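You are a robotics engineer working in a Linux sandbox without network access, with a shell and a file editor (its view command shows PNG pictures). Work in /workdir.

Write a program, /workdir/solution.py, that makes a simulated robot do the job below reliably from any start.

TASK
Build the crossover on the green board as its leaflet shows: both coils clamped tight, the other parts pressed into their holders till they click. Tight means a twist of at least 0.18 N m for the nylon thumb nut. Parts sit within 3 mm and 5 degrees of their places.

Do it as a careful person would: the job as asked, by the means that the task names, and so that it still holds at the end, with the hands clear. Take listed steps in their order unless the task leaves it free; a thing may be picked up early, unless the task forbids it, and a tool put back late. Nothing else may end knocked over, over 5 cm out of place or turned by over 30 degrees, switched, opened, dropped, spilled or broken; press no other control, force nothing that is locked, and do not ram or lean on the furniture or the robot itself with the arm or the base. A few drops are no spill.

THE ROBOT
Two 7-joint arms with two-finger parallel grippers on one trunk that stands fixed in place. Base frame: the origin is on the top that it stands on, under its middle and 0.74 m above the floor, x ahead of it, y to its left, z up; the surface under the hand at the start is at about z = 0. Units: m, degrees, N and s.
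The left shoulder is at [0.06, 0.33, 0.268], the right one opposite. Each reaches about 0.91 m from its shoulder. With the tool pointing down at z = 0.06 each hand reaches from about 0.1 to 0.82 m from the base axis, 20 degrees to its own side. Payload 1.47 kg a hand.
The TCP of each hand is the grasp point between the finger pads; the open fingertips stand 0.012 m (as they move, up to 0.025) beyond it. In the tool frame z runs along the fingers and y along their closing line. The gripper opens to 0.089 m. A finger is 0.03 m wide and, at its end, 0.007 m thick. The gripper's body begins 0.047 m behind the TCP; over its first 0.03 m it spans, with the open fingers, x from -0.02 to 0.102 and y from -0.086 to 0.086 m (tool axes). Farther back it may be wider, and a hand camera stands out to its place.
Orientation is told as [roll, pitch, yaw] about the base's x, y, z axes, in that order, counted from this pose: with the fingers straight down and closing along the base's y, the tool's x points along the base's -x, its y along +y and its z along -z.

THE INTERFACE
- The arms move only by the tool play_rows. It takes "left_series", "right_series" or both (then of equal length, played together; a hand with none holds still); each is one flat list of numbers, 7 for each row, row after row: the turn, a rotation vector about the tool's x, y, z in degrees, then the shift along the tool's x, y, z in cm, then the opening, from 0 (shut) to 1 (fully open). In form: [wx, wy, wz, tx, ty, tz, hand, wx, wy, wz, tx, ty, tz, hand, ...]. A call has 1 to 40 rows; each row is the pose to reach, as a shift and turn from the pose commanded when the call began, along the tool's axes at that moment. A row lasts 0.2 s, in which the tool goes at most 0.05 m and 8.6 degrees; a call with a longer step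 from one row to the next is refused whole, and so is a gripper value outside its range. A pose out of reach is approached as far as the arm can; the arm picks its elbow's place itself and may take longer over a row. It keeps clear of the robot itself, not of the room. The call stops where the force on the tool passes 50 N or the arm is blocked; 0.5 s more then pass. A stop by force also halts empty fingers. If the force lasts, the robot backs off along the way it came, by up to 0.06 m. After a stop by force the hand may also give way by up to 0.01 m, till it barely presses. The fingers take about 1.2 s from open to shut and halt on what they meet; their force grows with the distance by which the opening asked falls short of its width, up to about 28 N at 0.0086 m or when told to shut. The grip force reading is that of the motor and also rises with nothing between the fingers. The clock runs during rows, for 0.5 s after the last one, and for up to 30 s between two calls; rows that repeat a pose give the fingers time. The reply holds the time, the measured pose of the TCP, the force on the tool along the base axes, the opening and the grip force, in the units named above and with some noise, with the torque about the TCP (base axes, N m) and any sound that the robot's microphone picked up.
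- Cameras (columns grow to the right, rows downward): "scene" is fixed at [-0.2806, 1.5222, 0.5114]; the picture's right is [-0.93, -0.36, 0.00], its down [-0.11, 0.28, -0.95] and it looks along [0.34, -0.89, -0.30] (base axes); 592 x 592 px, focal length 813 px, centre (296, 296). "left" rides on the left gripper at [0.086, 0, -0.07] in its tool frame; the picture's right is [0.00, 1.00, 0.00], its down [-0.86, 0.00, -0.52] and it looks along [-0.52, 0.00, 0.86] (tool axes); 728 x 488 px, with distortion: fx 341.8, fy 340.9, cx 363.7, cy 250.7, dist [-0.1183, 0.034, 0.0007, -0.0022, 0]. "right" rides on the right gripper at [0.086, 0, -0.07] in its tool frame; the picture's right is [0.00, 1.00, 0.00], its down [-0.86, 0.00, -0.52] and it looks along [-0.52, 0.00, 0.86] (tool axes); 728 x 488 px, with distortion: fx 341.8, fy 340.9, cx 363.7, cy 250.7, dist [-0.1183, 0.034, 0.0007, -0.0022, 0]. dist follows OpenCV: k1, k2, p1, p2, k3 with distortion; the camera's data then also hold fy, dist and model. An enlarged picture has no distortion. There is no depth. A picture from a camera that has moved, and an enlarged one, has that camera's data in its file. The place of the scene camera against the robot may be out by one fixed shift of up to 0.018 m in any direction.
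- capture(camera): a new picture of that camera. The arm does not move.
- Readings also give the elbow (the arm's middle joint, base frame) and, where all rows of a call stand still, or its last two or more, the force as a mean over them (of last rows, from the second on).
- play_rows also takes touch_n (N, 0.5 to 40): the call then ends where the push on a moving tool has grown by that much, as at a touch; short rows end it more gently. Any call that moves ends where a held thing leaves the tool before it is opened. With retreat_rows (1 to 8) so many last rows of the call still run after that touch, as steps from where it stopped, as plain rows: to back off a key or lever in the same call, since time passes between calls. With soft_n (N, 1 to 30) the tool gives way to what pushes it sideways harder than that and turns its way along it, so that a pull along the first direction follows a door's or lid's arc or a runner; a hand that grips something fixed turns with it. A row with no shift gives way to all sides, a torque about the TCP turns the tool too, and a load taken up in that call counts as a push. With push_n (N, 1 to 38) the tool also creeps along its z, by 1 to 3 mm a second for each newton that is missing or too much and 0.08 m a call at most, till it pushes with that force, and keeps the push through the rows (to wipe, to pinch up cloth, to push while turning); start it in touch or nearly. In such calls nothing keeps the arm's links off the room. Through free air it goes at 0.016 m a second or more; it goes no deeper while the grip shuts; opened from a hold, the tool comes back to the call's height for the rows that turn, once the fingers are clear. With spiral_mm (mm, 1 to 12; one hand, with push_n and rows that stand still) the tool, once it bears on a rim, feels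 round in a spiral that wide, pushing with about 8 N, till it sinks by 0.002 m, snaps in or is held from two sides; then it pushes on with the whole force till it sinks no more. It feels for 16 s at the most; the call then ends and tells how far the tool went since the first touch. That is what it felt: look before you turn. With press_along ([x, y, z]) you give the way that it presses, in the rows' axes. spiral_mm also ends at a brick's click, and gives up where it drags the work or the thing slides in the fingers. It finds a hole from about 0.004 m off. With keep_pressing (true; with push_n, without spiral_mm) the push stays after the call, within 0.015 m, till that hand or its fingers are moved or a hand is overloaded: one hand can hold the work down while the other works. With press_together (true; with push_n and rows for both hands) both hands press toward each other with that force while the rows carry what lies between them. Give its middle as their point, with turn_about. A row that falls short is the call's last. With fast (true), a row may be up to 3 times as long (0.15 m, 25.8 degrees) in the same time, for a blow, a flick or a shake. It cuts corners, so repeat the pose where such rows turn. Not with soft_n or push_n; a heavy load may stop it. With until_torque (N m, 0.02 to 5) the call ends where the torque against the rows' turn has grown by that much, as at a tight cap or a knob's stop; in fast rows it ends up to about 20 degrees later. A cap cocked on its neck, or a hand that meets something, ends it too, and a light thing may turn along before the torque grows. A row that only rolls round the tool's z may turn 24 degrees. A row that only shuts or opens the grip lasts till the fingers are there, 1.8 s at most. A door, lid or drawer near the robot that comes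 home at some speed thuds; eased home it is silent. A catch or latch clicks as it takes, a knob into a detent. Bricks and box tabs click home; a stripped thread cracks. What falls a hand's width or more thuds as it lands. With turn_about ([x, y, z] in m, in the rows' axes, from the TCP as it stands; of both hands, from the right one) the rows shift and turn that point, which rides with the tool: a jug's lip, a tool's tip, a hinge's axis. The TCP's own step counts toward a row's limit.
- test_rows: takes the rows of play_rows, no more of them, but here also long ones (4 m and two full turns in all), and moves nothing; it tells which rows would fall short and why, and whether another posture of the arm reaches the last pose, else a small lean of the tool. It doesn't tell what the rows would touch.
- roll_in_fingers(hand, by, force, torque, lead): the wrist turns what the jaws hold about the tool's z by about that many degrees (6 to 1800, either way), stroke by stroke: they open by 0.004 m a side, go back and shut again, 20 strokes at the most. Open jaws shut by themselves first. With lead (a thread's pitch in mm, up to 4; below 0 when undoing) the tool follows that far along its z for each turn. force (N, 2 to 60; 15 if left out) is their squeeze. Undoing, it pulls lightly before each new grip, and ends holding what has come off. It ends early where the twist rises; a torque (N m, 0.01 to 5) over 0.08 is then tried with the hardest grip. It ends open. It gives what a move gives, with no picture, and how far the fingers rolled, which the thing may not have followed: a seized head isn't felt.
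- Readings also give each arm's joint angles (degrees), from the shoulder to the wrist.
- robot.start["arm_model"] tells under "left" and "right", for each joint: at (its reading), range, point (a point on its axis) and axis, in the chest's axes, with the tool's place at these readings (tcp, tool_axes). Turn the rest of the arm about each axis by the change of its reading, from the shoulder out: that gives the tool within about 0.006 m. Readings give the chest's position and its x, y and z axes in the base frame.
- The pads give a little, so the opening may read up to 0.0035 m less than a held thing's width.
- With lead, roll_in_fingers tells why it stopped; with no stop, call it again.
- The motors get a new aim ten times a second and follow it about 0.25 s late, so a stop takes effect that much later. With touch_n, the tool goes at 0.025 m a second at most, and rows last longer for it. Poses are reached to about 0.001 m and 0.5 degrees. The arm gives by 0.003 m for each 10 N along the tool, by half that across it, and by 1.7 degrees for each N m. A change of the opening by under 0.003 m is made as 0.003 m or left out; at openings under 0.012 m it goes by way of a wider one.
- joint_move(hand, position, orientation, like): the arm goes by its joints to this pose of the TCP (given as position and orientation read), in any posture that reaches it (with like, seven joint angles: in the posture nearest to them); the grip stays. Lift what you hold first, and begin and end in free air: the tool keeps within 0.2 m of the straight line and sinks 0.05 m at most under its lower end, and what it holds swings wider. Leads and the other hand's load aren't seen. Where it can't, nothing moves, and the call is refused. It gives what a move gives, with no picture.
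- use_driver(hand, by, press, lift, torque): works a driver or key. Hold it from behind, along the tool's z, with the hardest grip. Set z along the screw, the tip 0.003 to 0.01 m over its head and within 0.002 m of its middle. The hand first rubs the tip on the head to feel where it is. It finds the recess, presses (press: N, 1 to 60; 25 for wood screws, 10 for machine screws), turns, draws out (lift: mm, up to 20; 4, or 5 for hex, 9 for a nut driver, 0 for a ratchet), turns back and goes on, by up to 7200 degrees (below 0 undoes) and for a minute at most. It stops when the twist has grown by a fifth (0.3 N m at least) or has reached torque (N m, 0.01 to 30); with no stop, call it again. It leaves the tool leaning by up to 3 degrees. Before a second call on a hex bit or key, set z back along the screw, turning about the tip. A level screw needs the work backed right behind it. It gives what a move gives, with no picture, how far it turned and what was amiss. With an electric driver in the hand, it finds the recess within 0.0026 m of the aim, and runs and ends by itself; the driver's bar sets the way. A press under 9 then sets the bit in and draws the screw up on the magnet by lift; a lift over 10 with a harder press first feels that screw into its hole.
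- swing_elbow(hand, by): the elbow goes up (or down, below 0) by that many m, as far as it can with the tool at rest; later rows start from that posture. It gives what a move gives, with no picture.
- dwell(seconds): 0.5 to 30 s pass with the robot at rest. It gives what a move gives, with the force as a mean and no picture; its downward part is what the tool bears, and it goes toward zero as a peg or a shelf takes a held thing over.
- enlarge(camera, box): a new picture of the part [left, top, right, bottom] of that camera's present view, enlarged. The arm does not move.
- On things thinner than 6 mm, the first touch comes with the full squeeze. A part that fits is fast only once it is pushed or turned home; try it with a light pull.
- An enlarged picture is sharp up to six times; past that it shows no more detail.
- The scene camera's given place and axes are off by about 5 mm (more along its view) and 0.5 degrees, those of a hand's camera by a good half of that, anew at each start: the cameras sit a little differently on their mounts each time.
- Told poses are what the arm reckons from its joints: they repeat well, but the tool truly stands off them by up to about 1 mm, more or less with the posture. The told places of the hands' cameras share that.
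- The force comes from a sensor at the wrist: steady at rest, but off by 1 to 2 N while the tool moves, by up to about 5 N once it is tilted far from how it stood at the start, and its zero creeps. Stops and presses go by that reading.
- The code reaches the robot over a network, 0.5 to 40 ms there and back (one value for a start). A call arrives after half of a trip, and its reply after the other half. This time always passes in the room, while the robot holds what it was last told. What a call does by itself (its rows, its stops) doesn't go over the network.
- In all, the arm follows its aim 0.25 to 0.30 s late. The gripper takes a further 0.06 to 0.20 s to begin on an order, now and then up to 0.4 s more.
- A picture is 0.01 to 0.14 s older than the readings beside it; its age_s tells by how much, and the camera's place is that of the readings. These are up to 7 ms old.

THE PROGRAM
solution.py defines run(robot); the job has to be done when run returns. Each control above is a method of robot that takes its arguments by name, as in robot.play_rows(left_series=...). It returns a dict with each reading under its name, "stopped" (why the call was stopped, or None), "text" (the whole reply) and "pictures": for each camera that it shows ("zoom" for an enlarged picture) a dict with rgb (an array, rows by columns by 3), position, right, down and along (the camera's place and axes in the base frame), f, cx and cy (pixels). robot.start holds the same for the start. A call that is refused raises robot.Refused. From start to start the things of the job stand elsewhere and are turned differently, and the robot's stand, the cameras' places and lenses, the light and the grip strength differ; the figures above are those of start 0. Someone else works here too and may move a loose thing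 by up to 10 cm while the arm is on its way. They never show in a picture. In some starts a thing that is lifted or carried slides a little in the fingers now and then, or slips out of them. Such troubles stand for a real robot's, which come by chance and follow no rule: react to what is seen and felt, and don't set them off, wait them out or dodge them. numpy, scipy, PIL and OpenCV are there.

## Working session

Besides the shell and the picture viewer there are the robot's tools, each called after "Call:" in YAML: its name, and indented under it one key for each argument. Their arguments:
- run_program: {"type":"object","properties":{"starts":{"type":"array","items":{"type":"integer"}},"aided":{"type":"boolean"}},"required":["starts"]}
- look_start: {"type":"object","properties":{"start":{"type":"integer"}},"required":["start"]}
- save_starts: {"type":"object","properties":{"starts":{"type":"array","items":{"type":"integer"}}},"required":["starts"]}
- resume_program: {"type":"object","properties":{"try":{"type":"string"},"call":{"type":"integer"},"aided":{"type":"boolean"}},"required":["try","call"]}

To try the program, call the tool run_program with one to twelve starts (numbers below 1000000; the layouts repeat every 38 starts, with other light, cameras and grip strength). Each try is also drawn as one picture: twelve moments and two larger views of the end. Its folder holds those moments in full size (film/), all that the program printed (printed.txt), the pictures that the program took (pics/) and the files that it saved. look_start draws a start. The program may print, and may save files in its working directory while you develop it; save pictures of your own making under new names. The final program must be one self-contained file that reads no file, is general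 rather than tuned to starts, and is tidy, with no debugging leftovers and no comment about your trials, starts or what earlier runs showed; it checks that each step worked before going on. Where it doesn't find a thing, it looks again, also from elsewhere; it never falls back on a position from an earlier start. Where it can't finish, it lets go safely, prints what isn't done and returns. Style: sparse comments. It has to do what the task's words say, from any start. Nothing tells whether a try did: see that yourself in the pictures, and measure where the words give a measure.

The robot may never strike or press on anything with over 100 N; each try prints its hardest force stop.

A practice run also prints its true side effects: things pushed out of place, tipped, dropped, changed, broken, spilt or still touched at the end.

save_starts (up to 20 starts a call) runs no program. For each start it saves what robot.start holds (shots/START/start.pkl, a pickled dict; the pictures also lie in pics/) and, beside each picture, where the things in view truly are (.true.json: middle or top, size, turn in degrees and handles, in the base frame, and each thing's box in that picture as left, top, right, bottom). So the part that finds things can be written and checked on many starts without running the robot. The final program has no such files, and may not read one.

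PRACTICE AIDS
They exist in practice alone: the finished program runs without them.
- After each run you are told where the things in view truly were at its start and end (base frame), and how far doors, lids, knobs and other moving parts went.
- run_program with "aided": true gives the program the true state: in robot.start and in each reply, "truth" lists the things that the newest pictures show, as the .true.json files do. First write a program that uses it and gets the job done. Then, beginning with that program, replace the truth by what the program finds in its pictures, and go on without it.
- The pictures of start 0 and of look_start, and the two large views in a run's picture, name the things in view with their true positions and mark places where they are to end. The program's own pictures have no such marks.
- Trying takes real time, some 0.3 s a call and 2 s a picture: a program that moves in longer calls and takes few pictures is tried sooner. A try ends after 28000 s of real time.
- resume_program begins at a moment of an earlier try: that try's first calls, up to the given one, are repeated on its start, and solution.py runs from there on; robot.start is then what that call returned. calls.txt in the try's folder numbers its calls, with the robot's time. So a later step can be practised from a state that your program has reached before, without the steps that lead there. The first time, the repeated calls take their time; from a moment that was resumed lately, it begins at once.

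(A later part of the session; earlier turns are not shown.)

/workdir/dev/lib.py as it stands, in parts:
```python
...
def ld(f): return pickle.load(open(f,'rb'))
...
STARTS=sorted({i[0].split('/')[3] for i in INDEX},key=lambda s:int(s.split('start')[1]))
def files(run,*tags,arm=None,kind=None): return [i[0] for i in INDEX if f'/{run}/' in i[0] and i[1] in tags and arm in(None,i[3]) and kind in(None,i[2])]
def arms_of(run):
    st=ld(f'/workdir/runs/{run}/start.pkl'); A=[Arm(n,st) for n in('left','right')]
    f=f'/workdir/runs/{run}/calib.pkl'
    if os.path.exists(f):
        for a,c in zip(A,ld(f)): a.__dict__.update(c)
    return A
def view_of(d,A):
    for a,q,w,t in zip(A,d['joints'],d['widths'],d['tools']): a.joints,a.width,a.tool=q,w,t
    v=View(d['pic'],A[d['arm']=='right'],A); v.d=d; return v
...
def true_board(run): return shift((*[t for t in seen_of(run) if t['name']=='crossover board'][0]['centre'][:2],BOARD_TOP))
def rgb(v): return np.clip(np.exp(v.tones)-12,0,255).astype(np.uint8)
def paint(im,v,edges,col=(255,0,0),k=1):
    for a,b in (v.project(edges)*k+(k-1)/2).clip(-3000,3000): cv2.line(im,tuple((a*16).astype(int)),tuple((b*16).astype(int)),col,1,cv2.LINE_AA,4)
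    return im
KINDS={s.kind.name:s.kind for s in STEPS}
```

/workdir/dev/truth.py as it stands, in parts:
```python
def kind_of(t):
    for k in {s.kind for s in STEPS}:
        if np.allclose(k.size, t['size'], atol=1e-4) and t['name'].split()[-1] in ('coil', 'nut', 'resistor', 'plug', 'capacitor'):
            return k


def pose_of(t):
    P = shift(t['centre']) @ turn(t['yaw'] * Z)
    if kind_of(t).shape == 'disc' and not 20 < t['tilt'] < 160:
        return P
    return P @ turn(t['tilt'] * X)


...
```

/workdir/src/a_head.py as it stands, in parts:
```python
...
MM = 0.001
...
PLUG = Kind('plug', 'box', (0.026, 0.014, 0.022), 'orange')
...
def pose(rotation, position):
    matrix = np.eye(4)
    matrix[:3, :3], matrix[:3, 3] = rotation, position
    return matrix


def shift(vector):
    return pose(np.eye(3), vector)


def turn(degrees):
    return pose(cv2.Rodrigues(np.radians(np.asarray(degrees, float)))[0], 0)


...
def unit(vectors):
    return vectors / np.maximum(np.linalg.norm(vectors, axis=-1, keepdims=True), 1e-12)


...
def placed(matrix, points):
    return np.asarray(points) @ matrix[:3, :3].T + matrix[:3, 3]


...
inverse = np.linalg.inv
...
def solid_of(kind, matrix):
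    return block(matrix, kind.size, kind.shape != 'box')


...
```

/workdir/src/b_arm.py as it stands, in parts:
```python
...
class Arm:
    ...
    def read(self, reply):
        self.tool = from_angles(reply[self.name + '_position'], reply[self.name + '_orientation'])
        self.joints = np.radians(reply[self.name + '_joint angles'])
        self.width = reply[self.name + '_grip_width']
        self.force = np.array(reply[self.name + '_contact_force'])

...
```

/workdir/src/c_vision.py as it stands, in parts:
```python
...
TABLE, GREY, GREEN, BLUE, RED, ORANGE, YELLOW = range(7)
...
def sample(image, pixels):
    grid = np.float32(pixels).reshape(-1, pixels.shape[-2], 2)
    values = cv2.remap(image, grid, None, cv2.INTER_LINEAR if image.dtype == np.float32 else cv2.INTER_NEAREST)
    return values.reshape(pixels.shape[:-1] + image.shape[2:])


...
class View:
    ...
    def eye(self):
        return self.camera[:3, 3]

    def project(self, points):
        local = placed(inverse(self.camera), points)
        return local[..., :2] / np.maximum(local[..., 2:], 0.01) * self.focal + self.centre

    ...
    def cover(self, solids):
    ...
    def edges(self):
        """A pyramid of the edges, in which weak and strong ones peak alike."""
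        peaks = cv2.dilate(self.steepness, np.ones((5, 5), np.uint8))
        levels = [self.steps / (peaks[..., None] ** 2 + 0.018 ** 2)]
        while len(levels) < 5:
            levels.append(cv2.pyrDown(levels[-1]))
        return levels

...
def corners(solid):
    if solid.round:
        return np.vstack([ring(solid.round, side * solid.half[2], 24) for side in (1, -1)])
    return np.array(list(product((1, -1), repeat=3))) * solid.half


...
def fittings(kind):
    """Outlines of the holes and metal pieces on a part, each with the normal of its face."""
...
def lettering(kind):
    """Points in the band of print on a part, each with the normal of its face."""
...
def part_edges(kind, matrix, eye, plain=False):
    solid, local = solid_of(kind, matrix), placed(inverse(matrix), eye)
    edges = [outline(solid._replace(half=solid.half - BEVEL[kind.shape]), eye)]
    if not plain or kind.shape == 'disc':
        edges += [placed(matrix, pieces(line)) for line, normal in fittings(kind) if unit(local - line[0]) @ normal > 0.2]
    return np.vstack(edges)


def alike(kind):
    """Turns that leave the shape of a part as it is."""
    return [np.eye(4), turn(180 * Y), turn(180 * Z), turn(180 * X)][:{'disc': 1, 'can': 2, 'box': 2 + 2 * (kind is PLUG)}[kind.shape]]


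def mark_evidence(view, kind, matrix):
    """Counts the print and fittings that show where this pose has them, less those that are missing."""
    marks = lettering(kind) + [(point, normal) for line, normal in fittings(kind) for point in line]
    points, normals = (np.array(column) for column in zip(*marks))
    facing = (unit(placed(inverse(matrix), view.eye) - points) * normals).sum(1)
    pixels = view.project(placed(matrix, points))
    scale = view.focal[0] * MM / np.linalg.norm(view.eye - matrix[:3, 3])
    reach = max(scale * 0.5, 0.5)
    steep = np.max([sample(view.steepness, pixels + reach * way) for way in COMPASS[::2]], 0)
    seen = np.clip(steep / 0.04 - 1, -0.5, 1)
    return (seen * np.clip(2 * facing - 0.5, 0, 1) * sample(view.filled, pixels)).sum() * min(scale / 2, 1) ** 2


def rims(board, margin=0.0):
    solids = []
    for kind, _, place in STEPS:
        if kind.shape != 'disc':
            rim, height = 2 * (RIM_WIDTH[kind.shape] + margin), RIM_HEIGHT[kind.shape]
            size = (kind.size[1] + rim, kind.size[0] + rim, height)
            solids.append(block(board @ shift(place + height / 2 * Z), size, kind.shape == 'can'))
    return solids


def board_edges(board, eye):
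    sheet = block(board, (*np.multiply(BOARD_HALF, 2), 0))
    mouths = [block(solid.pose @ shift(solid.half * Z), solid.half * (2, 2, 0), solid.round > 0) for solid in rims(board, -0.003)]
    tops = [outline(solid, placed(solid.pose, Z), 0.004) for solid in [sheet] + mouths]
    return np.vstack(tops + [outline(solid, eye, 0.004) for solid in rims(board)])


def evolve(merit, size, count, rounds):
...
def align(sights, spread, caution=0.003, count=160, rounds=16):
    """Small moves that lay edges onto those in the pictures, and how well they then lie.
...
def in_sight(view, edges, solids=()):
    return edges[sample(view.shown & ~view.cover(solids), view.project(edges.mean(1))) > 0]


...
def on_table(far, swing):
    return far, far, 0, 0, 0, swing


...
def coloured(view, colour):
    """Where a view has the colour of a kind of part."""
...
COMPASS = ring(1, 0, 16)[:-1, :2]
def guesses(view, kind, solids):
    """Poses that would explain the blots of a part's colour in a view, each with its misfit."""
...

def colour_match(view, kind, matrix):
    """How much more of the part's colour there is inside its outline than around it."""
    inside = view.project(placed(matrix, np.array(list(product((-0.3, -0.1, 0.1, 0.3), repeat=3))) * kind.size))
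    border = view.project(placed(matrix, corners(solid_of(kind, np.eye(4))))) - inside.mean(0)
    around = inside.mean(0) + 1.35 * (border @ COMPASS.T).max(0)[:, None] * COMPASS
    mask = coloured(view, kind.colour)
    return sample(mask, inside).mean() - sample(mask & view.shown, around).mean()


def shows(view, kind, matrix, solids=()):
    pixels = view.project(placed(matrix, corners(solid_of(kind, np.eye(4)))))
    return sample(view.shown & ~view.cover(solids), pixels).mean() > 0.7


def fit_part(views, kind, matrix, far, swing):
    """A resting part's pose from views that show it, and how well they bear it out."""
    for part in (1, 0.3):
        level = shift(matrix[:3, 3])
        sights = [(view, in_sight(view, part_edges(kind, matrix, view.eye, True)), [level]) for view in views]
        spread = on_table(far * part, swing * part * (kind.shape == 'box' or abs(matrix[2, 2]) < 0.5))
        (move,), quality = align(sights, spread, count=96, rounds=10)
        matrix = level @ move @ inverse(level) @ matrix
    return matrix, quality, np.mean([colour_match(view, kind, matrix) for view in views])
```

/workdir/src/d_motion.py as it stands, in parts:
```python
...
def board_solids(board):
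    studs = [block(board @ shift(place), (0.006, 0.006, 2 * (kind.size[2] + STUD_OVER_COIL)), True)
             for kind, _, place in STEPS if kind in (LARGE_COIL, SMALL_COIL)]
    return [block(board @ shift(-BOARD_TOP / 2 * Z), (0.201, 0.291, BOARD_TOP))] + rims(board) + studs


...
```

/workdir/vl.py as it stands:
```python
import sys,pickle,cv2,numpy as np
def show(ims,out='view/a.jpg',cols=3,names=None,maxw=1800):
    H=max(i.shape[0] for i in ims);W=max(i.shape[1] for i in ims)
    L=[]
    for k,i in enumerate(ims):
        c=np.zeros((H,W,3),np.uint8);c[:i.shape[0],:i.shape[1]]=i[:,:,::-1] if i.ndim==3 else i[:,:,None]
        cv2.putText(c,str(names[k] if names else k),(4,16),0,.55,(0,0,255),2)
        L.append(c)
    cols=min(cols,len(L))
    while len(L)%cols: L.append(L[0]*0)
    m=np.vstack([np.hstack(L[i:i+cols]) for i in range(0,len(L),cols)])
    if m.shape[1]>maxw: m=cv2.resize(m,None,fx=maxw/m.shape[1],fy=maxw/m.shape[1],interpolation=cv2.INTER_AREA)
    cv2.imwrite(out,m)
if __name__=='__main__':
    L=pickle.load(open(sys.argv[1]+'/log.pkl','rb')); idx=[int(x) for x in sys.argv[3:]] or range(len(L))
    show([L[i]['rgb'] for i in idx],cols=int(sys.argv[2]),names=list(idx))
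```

```bash
cd /workdir && cat > /tmp/t11.py <<'E'
exec(open('/workdir/dev/lib.py').read())
R=ld('/tmp/sz0.pkl')+ld('/tmp/sz1.pkl')
ims=[];names=[]
for o in R:
    kind=KINDS[o[1]]; m=abs(o[6][0]-max(o[6][1:]))
    if np.linalg.norm(o[2])>2.6 or o[4]<.3 or (kind.shape!='disc' and m<4.5):
        v=view_of(ld(o[0]),arms_of(o[0].split('/')[3])); im=ld(o[0])['pic']['rgb'].copy(); raw=im.copy()
        paint(im,v,part_edges(kind,o[7],v.eye,True)); c=v.project(o[7][:3,3]).astype(int)
        cut=lambda i:cv2.getRectSubPix(i,(260,260),(float(c[0]),float(c[1])))
        ims.append(cut(im)); names.append('%s e%.0f q%.2f m%.0f'%(o[0].split('/')[3][9:]+'/'+o[0].split('/')[-1][:3],np.linalg.norm(o[2]),o[4],m))
print(len(ims)); show(ims,'view/a.jpg',7,names,1900)
E
python3 /tmp/t11.py
```

```text
29
```

View /workdir/view/a.jpg

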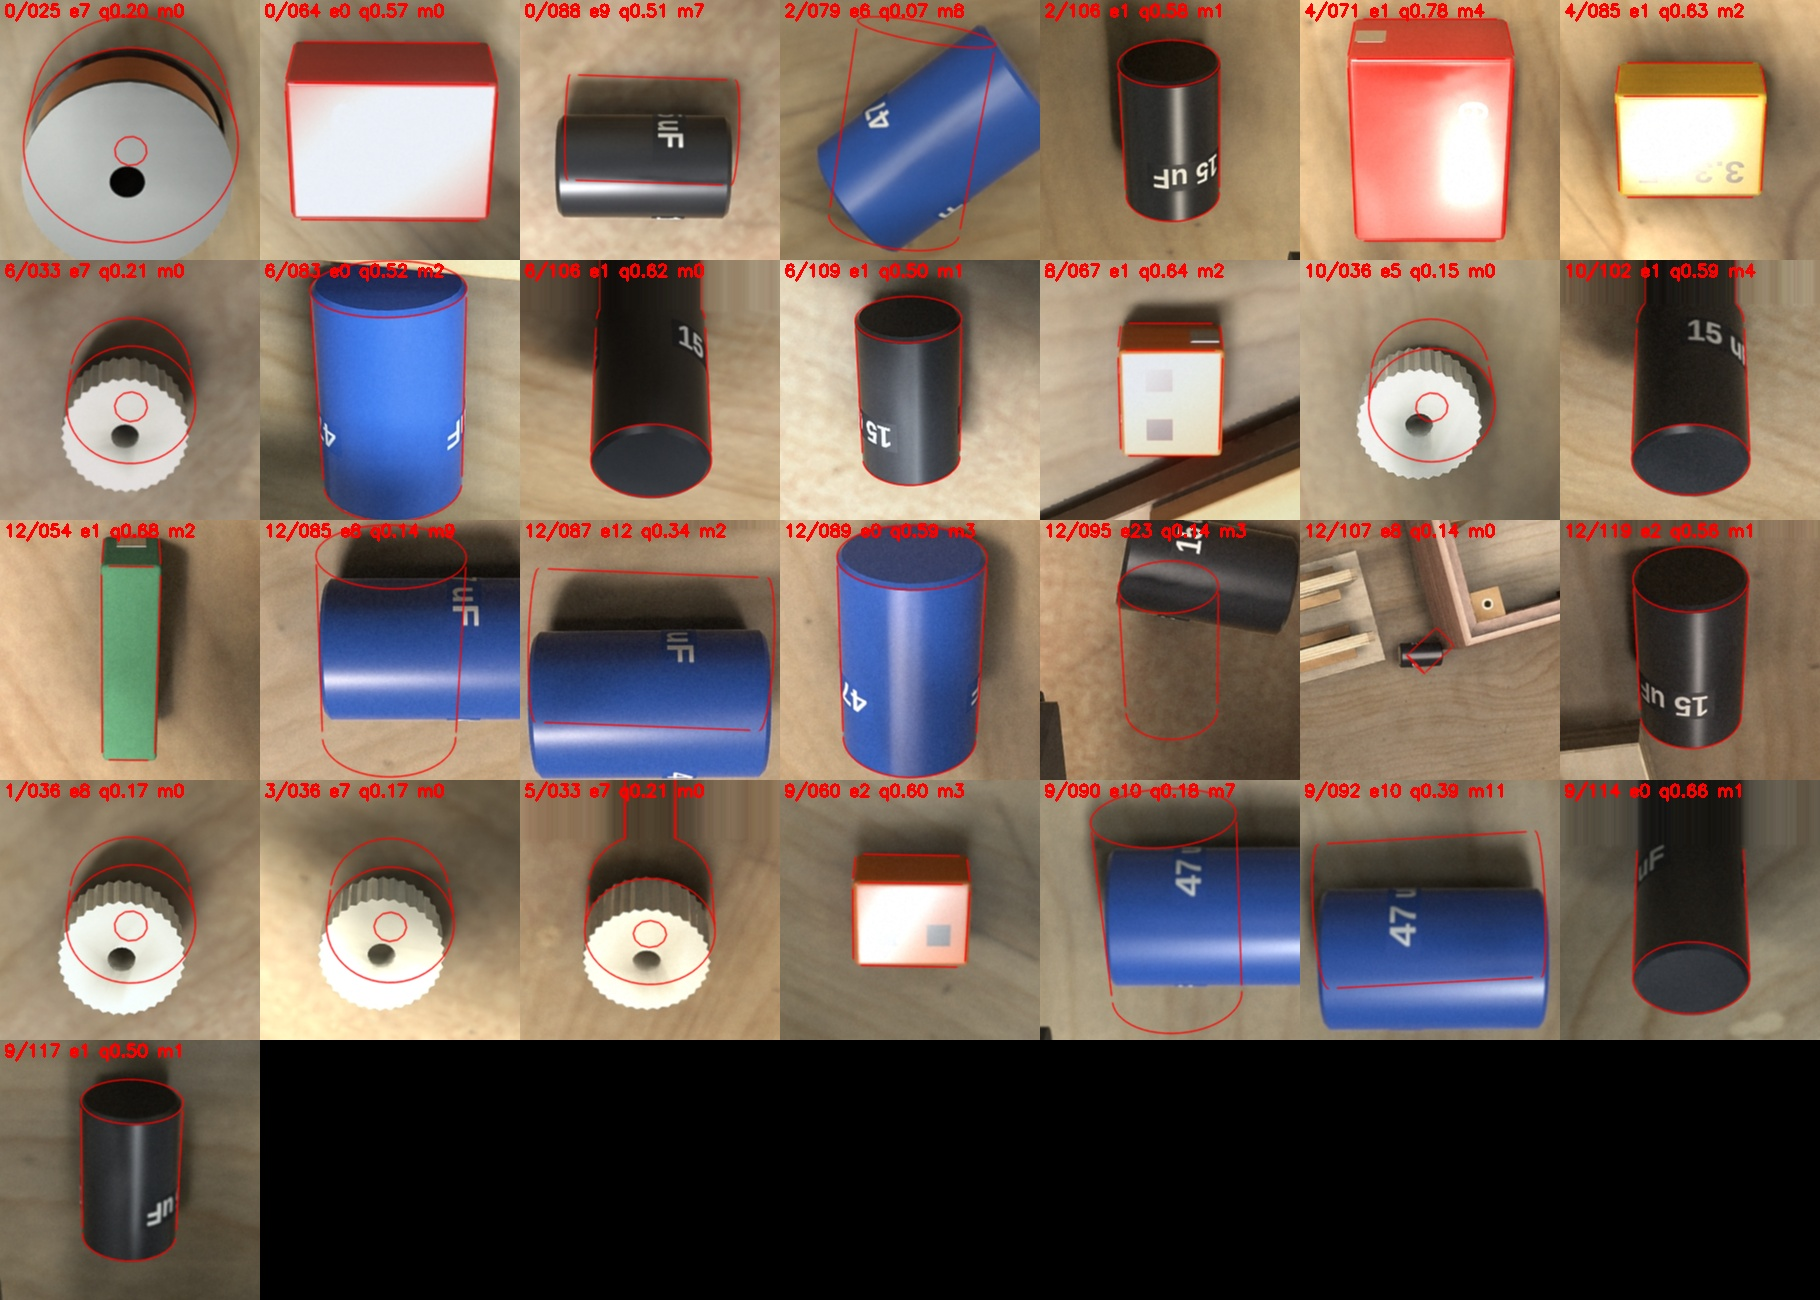

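```bash
cd /workdir && python3 - <<'E'
p='/workdir/src/c_vision.py'; s=open(p).read()
a=s.index('def mark_evidence'); b=s.index('def rims')
s=s[:a]+'''def mark_evidence(view, kind, matrix):
    """Counts the print and fittings that show where this pose has them, less those that are missing."""
    marks = lettering(kind) + [(point, normal) for line, normal in fittings(kind) for point in line]
    points, normals = (np.array(column) for column in zip(*marks))
    facing = (unit(placed(inverse(matrix), view.eye) - points) * normals).sum(1)
    pixels = view.project(placed(matrix, points))
    scale = view.focal[0] * MM / np.linalg.norm(view.eye - matrix[:3, 3])
    steep = np.max([sample(view.steepness, pixels + max(scale / 2, 0.5) * way) for way in COMPASS[::2]], 0)
    weights = np.clip(2 * facing - 0.5, 0, 1) * sample(view.filled, pixels)
    seen, shine = np.clip(steep / 0.04 - 1, -0.5, 1), 0
    if kind.shape == 'can':
        red, top = view.tones[..., 0], normals[:, 2] > 0
        disc = sample(red, view.project(placed(matrix, points[top] * (0.5, 0.5, 1)))).mean()
        sleeve = np.median(sample(red, pixels[~top & (facing > facing[~top].max() - 0.5)]))
        shine = 12 * np.clip((disc - sleeve) / 0.3 - 1, -1, 1) * np.clip(5 * facing[-1] - 0.5, 0, 1)
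        weights[top] *= facing[top] > 0.65
    return (seen @ weights * min(scale / 2, 1) + shine) * min(scale / 2, 1)


def directed(views, kind, matrix, bias=0):
    """Of the poses that look alike in shape, the one that the marks bear out, and by how much."""
    if kind.shape == 'disc':
        return matrix, np.inf
    evidence = [sum(mark_evidence(view, kind, matrix @ flip) for view in views) for flip in alike(kind)]
    evidence[0] += bias
    best, second = np.argsort(evidence)[:-3:-1]
    return matrix @ alike(kind)[best], evidence[best] - evidence[second]


'''+s[b:]
a=s.index('def colour_match')
s=s[:a]+'''def colour_match(view, kind, matrix):
    """How much of the part's colour there is inside its outline, and how much table around it."""
    inside = view.project(placed(matrix, np.array(list(product((-0.3, -0.1, 0.1, 0.3), repeat=3))) * kind.size))
    border = view.project(placed(matrix, corners(solid_of(kind, np.eye(4))))) - inside.mean(0)
    around = inside.mean(0) + 1.35 * (border @ COMPASS.T).max(0)[:, None] * COMPASS
    mask = coloured(view, kind.colour)
    return (sample(mask, inside).mean() - sample(mask & view.shown, around).mean(),
            (sample(view.hues, around) == TABLE).mean())


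def shows(view, kind, matrix, solids=()):
    pixels = view.project(placed(matrix, corners(solid_of(kind, np.eye(4)))))
    return sample(view.shown & ~view.cover(solids), pixels).mean() > 0.7


def fit_part(views, kind, matrix, far, swing):
    """A resting part's pose from views that show it, and how well they bear it out."""
    for part in (1, 0.3):
        level = shift(matrix[:3, 3])
        sights = [(view, in_sight(view, part_edges(kind, matrix, view.eye, True)), [level]) for view in views]
        spread = on_table(far * part, swing * part * (kind.shape == 'box' or abs(matrix[2, 2]) < 0.5))
        (move,), quality = align(sights, spread, count=96, rounds=10)
        matrix = level @ move @ inverse(level) @ matrix
    return matrix, quality, *np.mean([colour_match(view, kind, matrix) for view in views], 0)
'''
open(p,'w').write(s)
E
cat > /tmp/t9.py <<'E'
exec(open('/workdir/dev/lib.py').read())
rng=np.random.default_rng(1); R=[]
for run in STARTS[int(sys.argv[1])::2]:
    A=arms_of(run); B=true_board(run); sol=board_solids(B)[:1]
    for f in files(run,'sight'):
        d=ld(f); kind=KINDS[d['kind']]; v=view_of(d,A)
        t=min([t for t in d['truth'] if kind_of(t) is kind],key=lambda t:np.linalg.norm(d['guess'][:3,3]-t['centre']),default=None)
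        if not t or not shows(v,kind,pose_of(t)) or t['centre'][2]>.03: continue
        T=pose_of(t); P=shift((*rng.normal(0,.0015,2),0))@shift(T[:3,3])@turn(rng.normal(0,3)*Z)@shift(-T[:3,3])@T
        G=[g for _,g in guesses(v,kind,sol) if np.linalg.norm((g-T)[:3,3])<.03]
        F=[fit_part([v],kind,p,.003,6) for p in [P]+G]
        M,q,c,tb=max(F,key=lambda f:f[1]+.2*f[2])
        M,m=directed([v],kind,M)
        R.append((f,kind.name,(M-T)[:3,3]@v.tool[:3,:3]*1000,M[:3,2]@T[:3,2] if kind is not PLUG else min(M[:3,2]@T[:3,2],M[:3,1]@T[:3,1]),q,c,m,M,t,F,tb))
pickle.dump(R,open(f'/tmp/sz{sys.argv[1]}.pkl','wb'))
E
python3 /tmp/t9.py 0 & python3 /tmp/t9.py 1; wait
cat > /tmp/t10.py <<'E'
exec(open('/workdir/dev/lib.py').read())
np.set_printoptions(precision=1)
R=ld('/tmp/sz0.pkl')+ld('/tmp/sz1.pkl')
for k in KINDS:
    r=[o for o in R if o[1]==k]; e=np.array([o[2] for o in r])
    print(k,len(r),'mean',e.mean(0),'sd',e.std(0),'max',abs(e).max(0),'q',np.percentile([o[4]*100 for o in r],[0,10,50]),'c',np.percentile([o[5]*100 for o in r],[0,10,50]),'tb',np.percentile([o[10]*100 for o in r],[0,10,50]),'noblob',sum(len(o[9])==1 or max(f[1] for f in o[9][1:])<o[4]-.08 for o in r))
    if KINDS[k].shape!='disc': print('    margins',np.sort([o[6]*np.sign(o[3]-.9) for o in r]).round().astype(int).tolist())
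ims=[];names=[]
for o in R:
    kind=KINDS[o[1]]
    if np.linalg.norm(o[2])>2.6 or o[4]<.35 or (kind.shape!='disc' and (o[6]<4.5 or o[3]<.9)):
        v=view_of(ld(o[0]),arms_of(o[0].split('/')[3])); c=v.project(o[7][:3,3])
        im=cv2.resize(rgb(v),None,fx=2,fy=2,interpolation=cv2.INTER_CUBIC)
        paint(im,v,part_edges(kind,o[7],v.eye,True)[::2],k=2)
        paint(im,v,placed(o[7],np.array([[(0,0,.55),(0,0,.8)]])*kind.size),(0,255,0),k=2)
        ims.append(cv2.getRectSubPix(im,(190,190),(float(2*c[0]),float(2*c[1])))); names.append('%s e%.0f q%.0f m%.0f'%(o[0].split('/')[3][9:]+'/'+o[0].split('/')[-1][:3],np.linalg.norm(o[2]),o[4]*100,o[6]))
print(len(ims)); show(ims,'view/a.jpg',10,names,1900)
E
python3 /tmp/t10.py
```

```text
large coil 17 mean [-0.4  0.1 -0. ] sd [0.4 0.6 0.1] max [1.2 1.3 0.3] q [50.6 61.5 72.5] c [ 98.4 100.  100. ] tb [100. 100. 100.] noblob 0
small coil 15 mean [ 0.1 -0.2  0. ] sd [0.7 0.6 0. ] max [1.9 1.8 0.1] q [62.1 63.9 68.9] c [ 93.8  99.1 100. ] tb [100. 100. 100.] noblob 0
thumb nut 35 mean [-0.2 -0.   0. ] sd [0.4 0.6 0.1] max [0.9 1.5 0.5] q [50.7 54.5 57.2] c [64.1 77.2 87.5] tb [ 68.8 100.  100. ] noblob 1
white resistor 18 mean [-0.2 -0.1  0. ] sd [0.5 0.5 0. ] max [1.  1.1 0.1] q [61.4 70.9 77.2] c [82.8 87.  93.8] tb [100. 100. 100.] noblob 0
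    margins [26, 37, 43, 44, 46, 47, 47, 47, 48, 48, 49, 49, 49, 49, 50, 50, 51, 52]
green resistor 17 mean [-0.1  0.2 -0. ] sd [0.7 0.8 0.1] max [1.3 1.6 0.3] q [67.1 70.4 77.9] c [ 50.   89.7 100. ] tb [ 75.   81.2 100. ] noblob 0
    margins [0, 12, 35, 36, 36, 37, 38, 38, 39, 39, 39, 40, 40, 40, 40, 41, 43]
plug 37 mean [-0.2 -0.   0. ] sd [0.6 0.4 0.1] max [1.8 1.  0.4] q [65.5 72.6 78. ] c [-18.8  58.1  96.9] tb [ 75. 100. 100.] noblob 2
    margins [-4, 9, 9, 10, 10, 11, 11, 11, 11, 11, 12, 12, 12, 12, 12, 13, 13, 13, 13, 13, 13, 14, 14, 15, 15, 15, 15, 15, 15, 15, 16, 16, 16, 18, 18, 18, 20]
red capacitor 20 mean [-0.1 -0.3 -0. ] sd [0.6 0.6 0.1] max [1.2 1.8 0.2] q [70.2 73.2 76. ] c [ 14.1  95.5 100. ] tb [ 87.5 100.  100. ] noblob 0
    margins [0, 19, 31, 32, 34, 34, 36, 36, 37, 37, 37, 37, 38, 38, 39, 39, 40, 42, 42, 47]
yellow capacitor 14 mean [-0.1  0.2 -0. ] sd [0.6 0.6 0.1] max [1.7 1.5 0.2] q [72.7 73.6 78. ] c [ 12.5  82.  100. ] tb [100. 100. 100.] noblob 1
    margins [8, 23, 25, 25, 25, 25, 26, 26, 26, 26, 27, 28, 33, 35]
blue capacitor 39 mean [0.3 0.1 0.1] sd [1.  0.4 0.1] max [5.2 1.1 0.6] q [51.  53.4 61.8] c [ 35.9  85.  100. ] tb [ 93.8 100.  100. ] noblob 1
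    margins [-32, -31, -16, -15, -15, -13, -7, -6, -4, -4, -4, -3, -2, -2, -2, -1, 0, 1, 2, 2, 3, 4, 5, 6, 6, 6, 8, 13, 14, 14, 14, 14, 15, 16, 17, 17, 21, 28, 30]
black capacitor 48 mean [ 0.  -0.1 -0.1] sd [1.5 0.9 0.4] max [6.5 4.9 2.6] q [36.8 42.4 54.6] c [21.9 33.  93.8] tb [ 81.2 100.  100. ] noblob 6
    margins [-29, -29, -26, -25, -25, -24, -19, -18, -18, -18, -18, -17, -16, -16, -16, -16, -16, -16, -15, -14, -14, -14, -14, -14, -12, -11, -7, -6, -6, -4, -4, -2, -2, -1, 0, 3, 4, 5, 5, 9, 12, 12, 14, 15, 20, 20, 24, 24]
63
```

View /workdir/view/a.jpg

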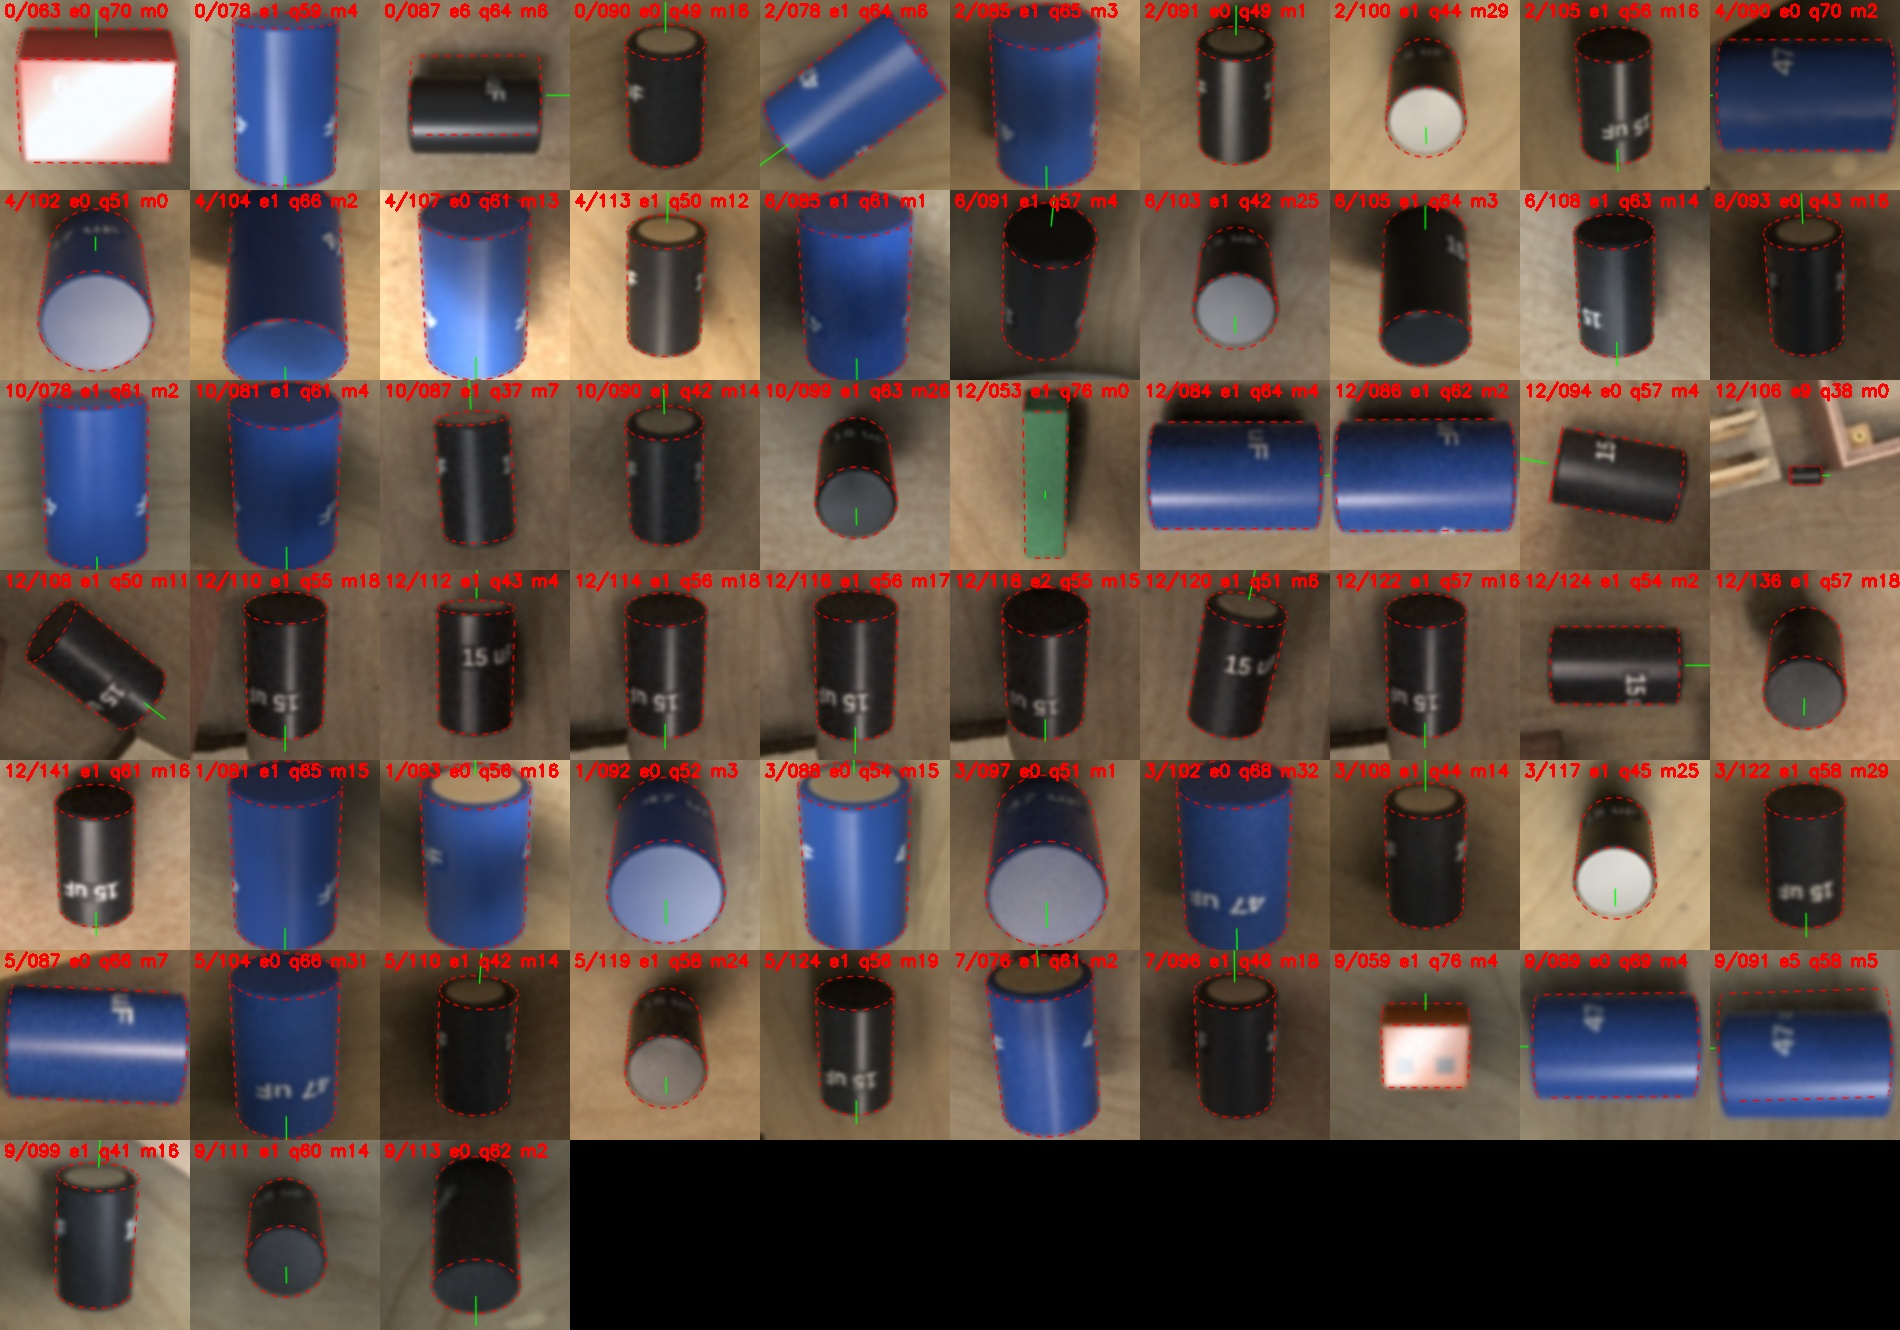

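```bash
cd /workdir && python3 - <<'E'
p='/workdir/src/c_vision.py'; s=open(p).read()
a=s.index('def mark_evidence'); b=s.index('def directed')
s=s[:a]+'''def mark_evidence(view, kind, matrix):
    """Counts the print and fittings that show where this pose has them, less those that are missing."""
    marks = lettering(kind) + [(point, normal) for line, normal in fittings(kind) for point in line]
    points, normals = (np.array(column) for column in zip(*marks))
    facing = (unit(placed(inverse(matrix), view.eye) - points) * normals).sum(1)
    pixels = view.project(placed(matrix, points))
    scale = view.focal[0] * MM / np.linalg.norm(view.eye - matrix[:3, 3])
    near = pixels + scale / 4 * COMPASS[::2, None]
    weights = np.clip(2 * facing - 0.5, 0, 1) * sample(view.filled, pixels)
    seen, shine = np.clip(sample(view.steepness, near).max(0) / 0.04 - 1, -0.5, 1), 0
    if kind.shape == 'can':
        red, top = view.tones[..., 0], normals[:, 2] > 0
        crest = np.linalg.norm(sample(view.edges[0], near), axis=2).max(0)
        seen[top], weights[top] = np.clip(5 * crest[top] - 3, -1, seen[top]), weights[top] * (facing[top] > 0.6)
        disc = sample(red, view.project(placed(matrix, points[top] * (0.5, 0.5, 1)))).mean()
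        sleeve = np.median(sample(red, pixels[~top & (facing > facing[~top].max() - 0.5)]))
        shine = 12 * np.clip((disc - sleeve) / 0.3 - 1, -1, 1) * np.interp(facing[-1], (0.1, 0.3, 0.6, 0.7), (0, 1, 1, 0))
    return (seen @ weights * min(scale / 2, 1) + shine) * min(scale / 2, 1)


'''+s[b:]
a=s.index('def fit_part')
s=s[:a]+'''def fit_part(views, kind, matrix, spread, tool=None):
    """A part's pose near the given one, and how well the views bear it out. With a tool, the spread is in its axes."""
    def refine(matrix, part):
        pivot = pose(np.eye(3) if tool is None else tool[:3, :3], matrix[:3, 3])
        sights = [(view, part_edges(kind, matrix, view.eye, tool is None), [pivot]) for view in views]
        if tool is None:
            sights = [(view, in_sight(view, edges), frames) for view, edges, frames in sights]
        (move,), quality = align(sights, part * np.array(spread), count=32 * np.count_nonzero(spread), rounds=12)
        return pivot @ move @ inverse(pivot) @ matrix, quality

    return max(refine(matrix, 0.3), refine(refine(matrix, 1)[0], 0.3), key=lambda fit: fit[1])


def fit_resting(views, kind, matrix):
    swings = kind.shape == 'box' or abs(matrix[2, 2]) < 0.5
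    matrix, quality = fit_part(views, kind, matrix, on_table(0.004, 8 * swings))
    return matrix, quality, *np.mean([colour_match(view, kind, matrix) for view in views], 0)
'''
open(p,'w').write(s)
E
sed -i 's/fit_part(\[v\],kind,p,.003,6)/fit_resting([v],kind,p)/' /tmp/t9.py; python3 /tmp/t9.py 0 & python3 /tmp/t9.py 1; wait; python3 /tmp/t10.py
```

```text
large coil 17 mean [-0.4  0.1 -0. ] sd [0.4 0.6 0.1] max [1.2 1.3 0.3] q [50.8 61.6 72.6] c [ 98.4 100.  100. ] tb [100. 100. 100.] noblob 0
small coil 15 mean [ 0.1 -0.2  0. ] sd [0.7 0.7 0. ] max [1.9 1.8 0.1] q [62.6 64.  69. ] c [ 93.8  99.1 100. ] tb [100. 100. 100.] noblob 0
thumb nut 35 mean [-0.2 -0.   0. ] sd [0.4 0.6 0.1] max [0.9 1.5 0.5] q [50.7 54.5 57.4] c [64.1 77.2 87.5] tb [ 68.8 100.  100. ] noblob 1
white resistor 18 mean [-0.2 -0.1  0. ] sd [0.5 0.5 0. ] max [1.  1.1 0.1] q [61.7 71.1 77.4] c [82.8 87.  93.8] tb [100. 100. 100.] noblob 0
    margins [23, 35, 42, 42, 42, 44, 45, 45, 46, 47, 47, 47, 47, 48, 48, 48, 49, 50]
green resistor 17 mean [-0.1  0.2 -0. ] sd [0.7 0.8 0.1] max [1.3 1.6 0.3] q [67.1 70.7 77.9] c [ 50.   89.7 100. ] tb [ 75.   81.2 100. ] noblob 0
    margins [1, 9, 29, 32, 33, 35, 36, 38, 38, 38, 38, 39, 39, 39, 40, 40, 41]
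plug 37 mean [-0.2 -0.   0. ] sd [0.6 0.4 0.1] max [1.8 1.  0.4] q [65.5 72.7 78. ] c [-18.8  58.1  96.9] tb [ 75. 100. 100.] noblob 2
    margins [-3, 10, 11, 12, 12, 12, 12, 12, 12, 13, 13, 14, 14, 14, 15, 15, 15, 15, 15, 15, 15, 16, 16, 16, 16, 16, 17, 17, 17, 17, 17, 17, 18, 18, 18, 20, 21]
red capacitor 20 mean [-0.1 -0.3 -0. ] sd [0.6 0.6 0.1] max [1.2 1.8 0.2] q [70.3 73.2 76. ] c [ 14.1  95.5 100. ] tb [ 87.5 100.  100. ] noblob 0
    margins [0, 17, 33, 33, 33, 34, 35, 35, 36, 37, 37, 37, 37, 38, 38, 39, 40, 42, 42, 45]
yellow capacitor 14 mean [-0.1  0.2 -0. ] sd [0.6 0.6 0.1] max [1.8 1.5 0.2] q [72.7 73.6 78.1] c [ 12.5  82.  100. ] tb [100. 100. 100.] noblob 1
    margins [6, 23, 23, 24, 24, 24, 24, 24, 25, 25, 26, 27, 33, 34]
blue capacitor 39 mean [0.1 0.1 0. ] sd [0.6 0.4 0.1] max [1.3 1.1 0.6] q [51.1 53.4 62.4] c [ 35.9  89.7 100. ] tb [ 93.8 100.  100. ] noblob 1
    margins [-32, -31, -16, -15, -15, -13, -7, -5, -5, -5, -3, -3, -2, -2, 1, 2, 2, 2, 4, 6, 6, 7, 8, 12, 14, 14, 14, 14, 15, 16, 17, 18, 26, 27, 28, 29, 29, 30, 33]
black capacitor 48 mean [ 0.1 -0.1 -0.1] sd [1.5 0.9 0.4] max [6.5 4.9 2.6] q [36.7 42.2 54.6] c [21.9 33.  93.8] tb [ 81.2 100.  100. ] noblob 6
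    margins [-30, -25, -20, -19, -18, -18, -18, -18, -17, -17, -17, -16, -16, -15, -14, -14, -14, -14, -13, -12, -8, -7, -7, -6, -5, -3, -1, 0, 4, 7, 10, 10, 11, 12, 13, 14, 15, 16, 18, 19, 20, 21, 25, 25, 25, 27, 30, 32]
51
```

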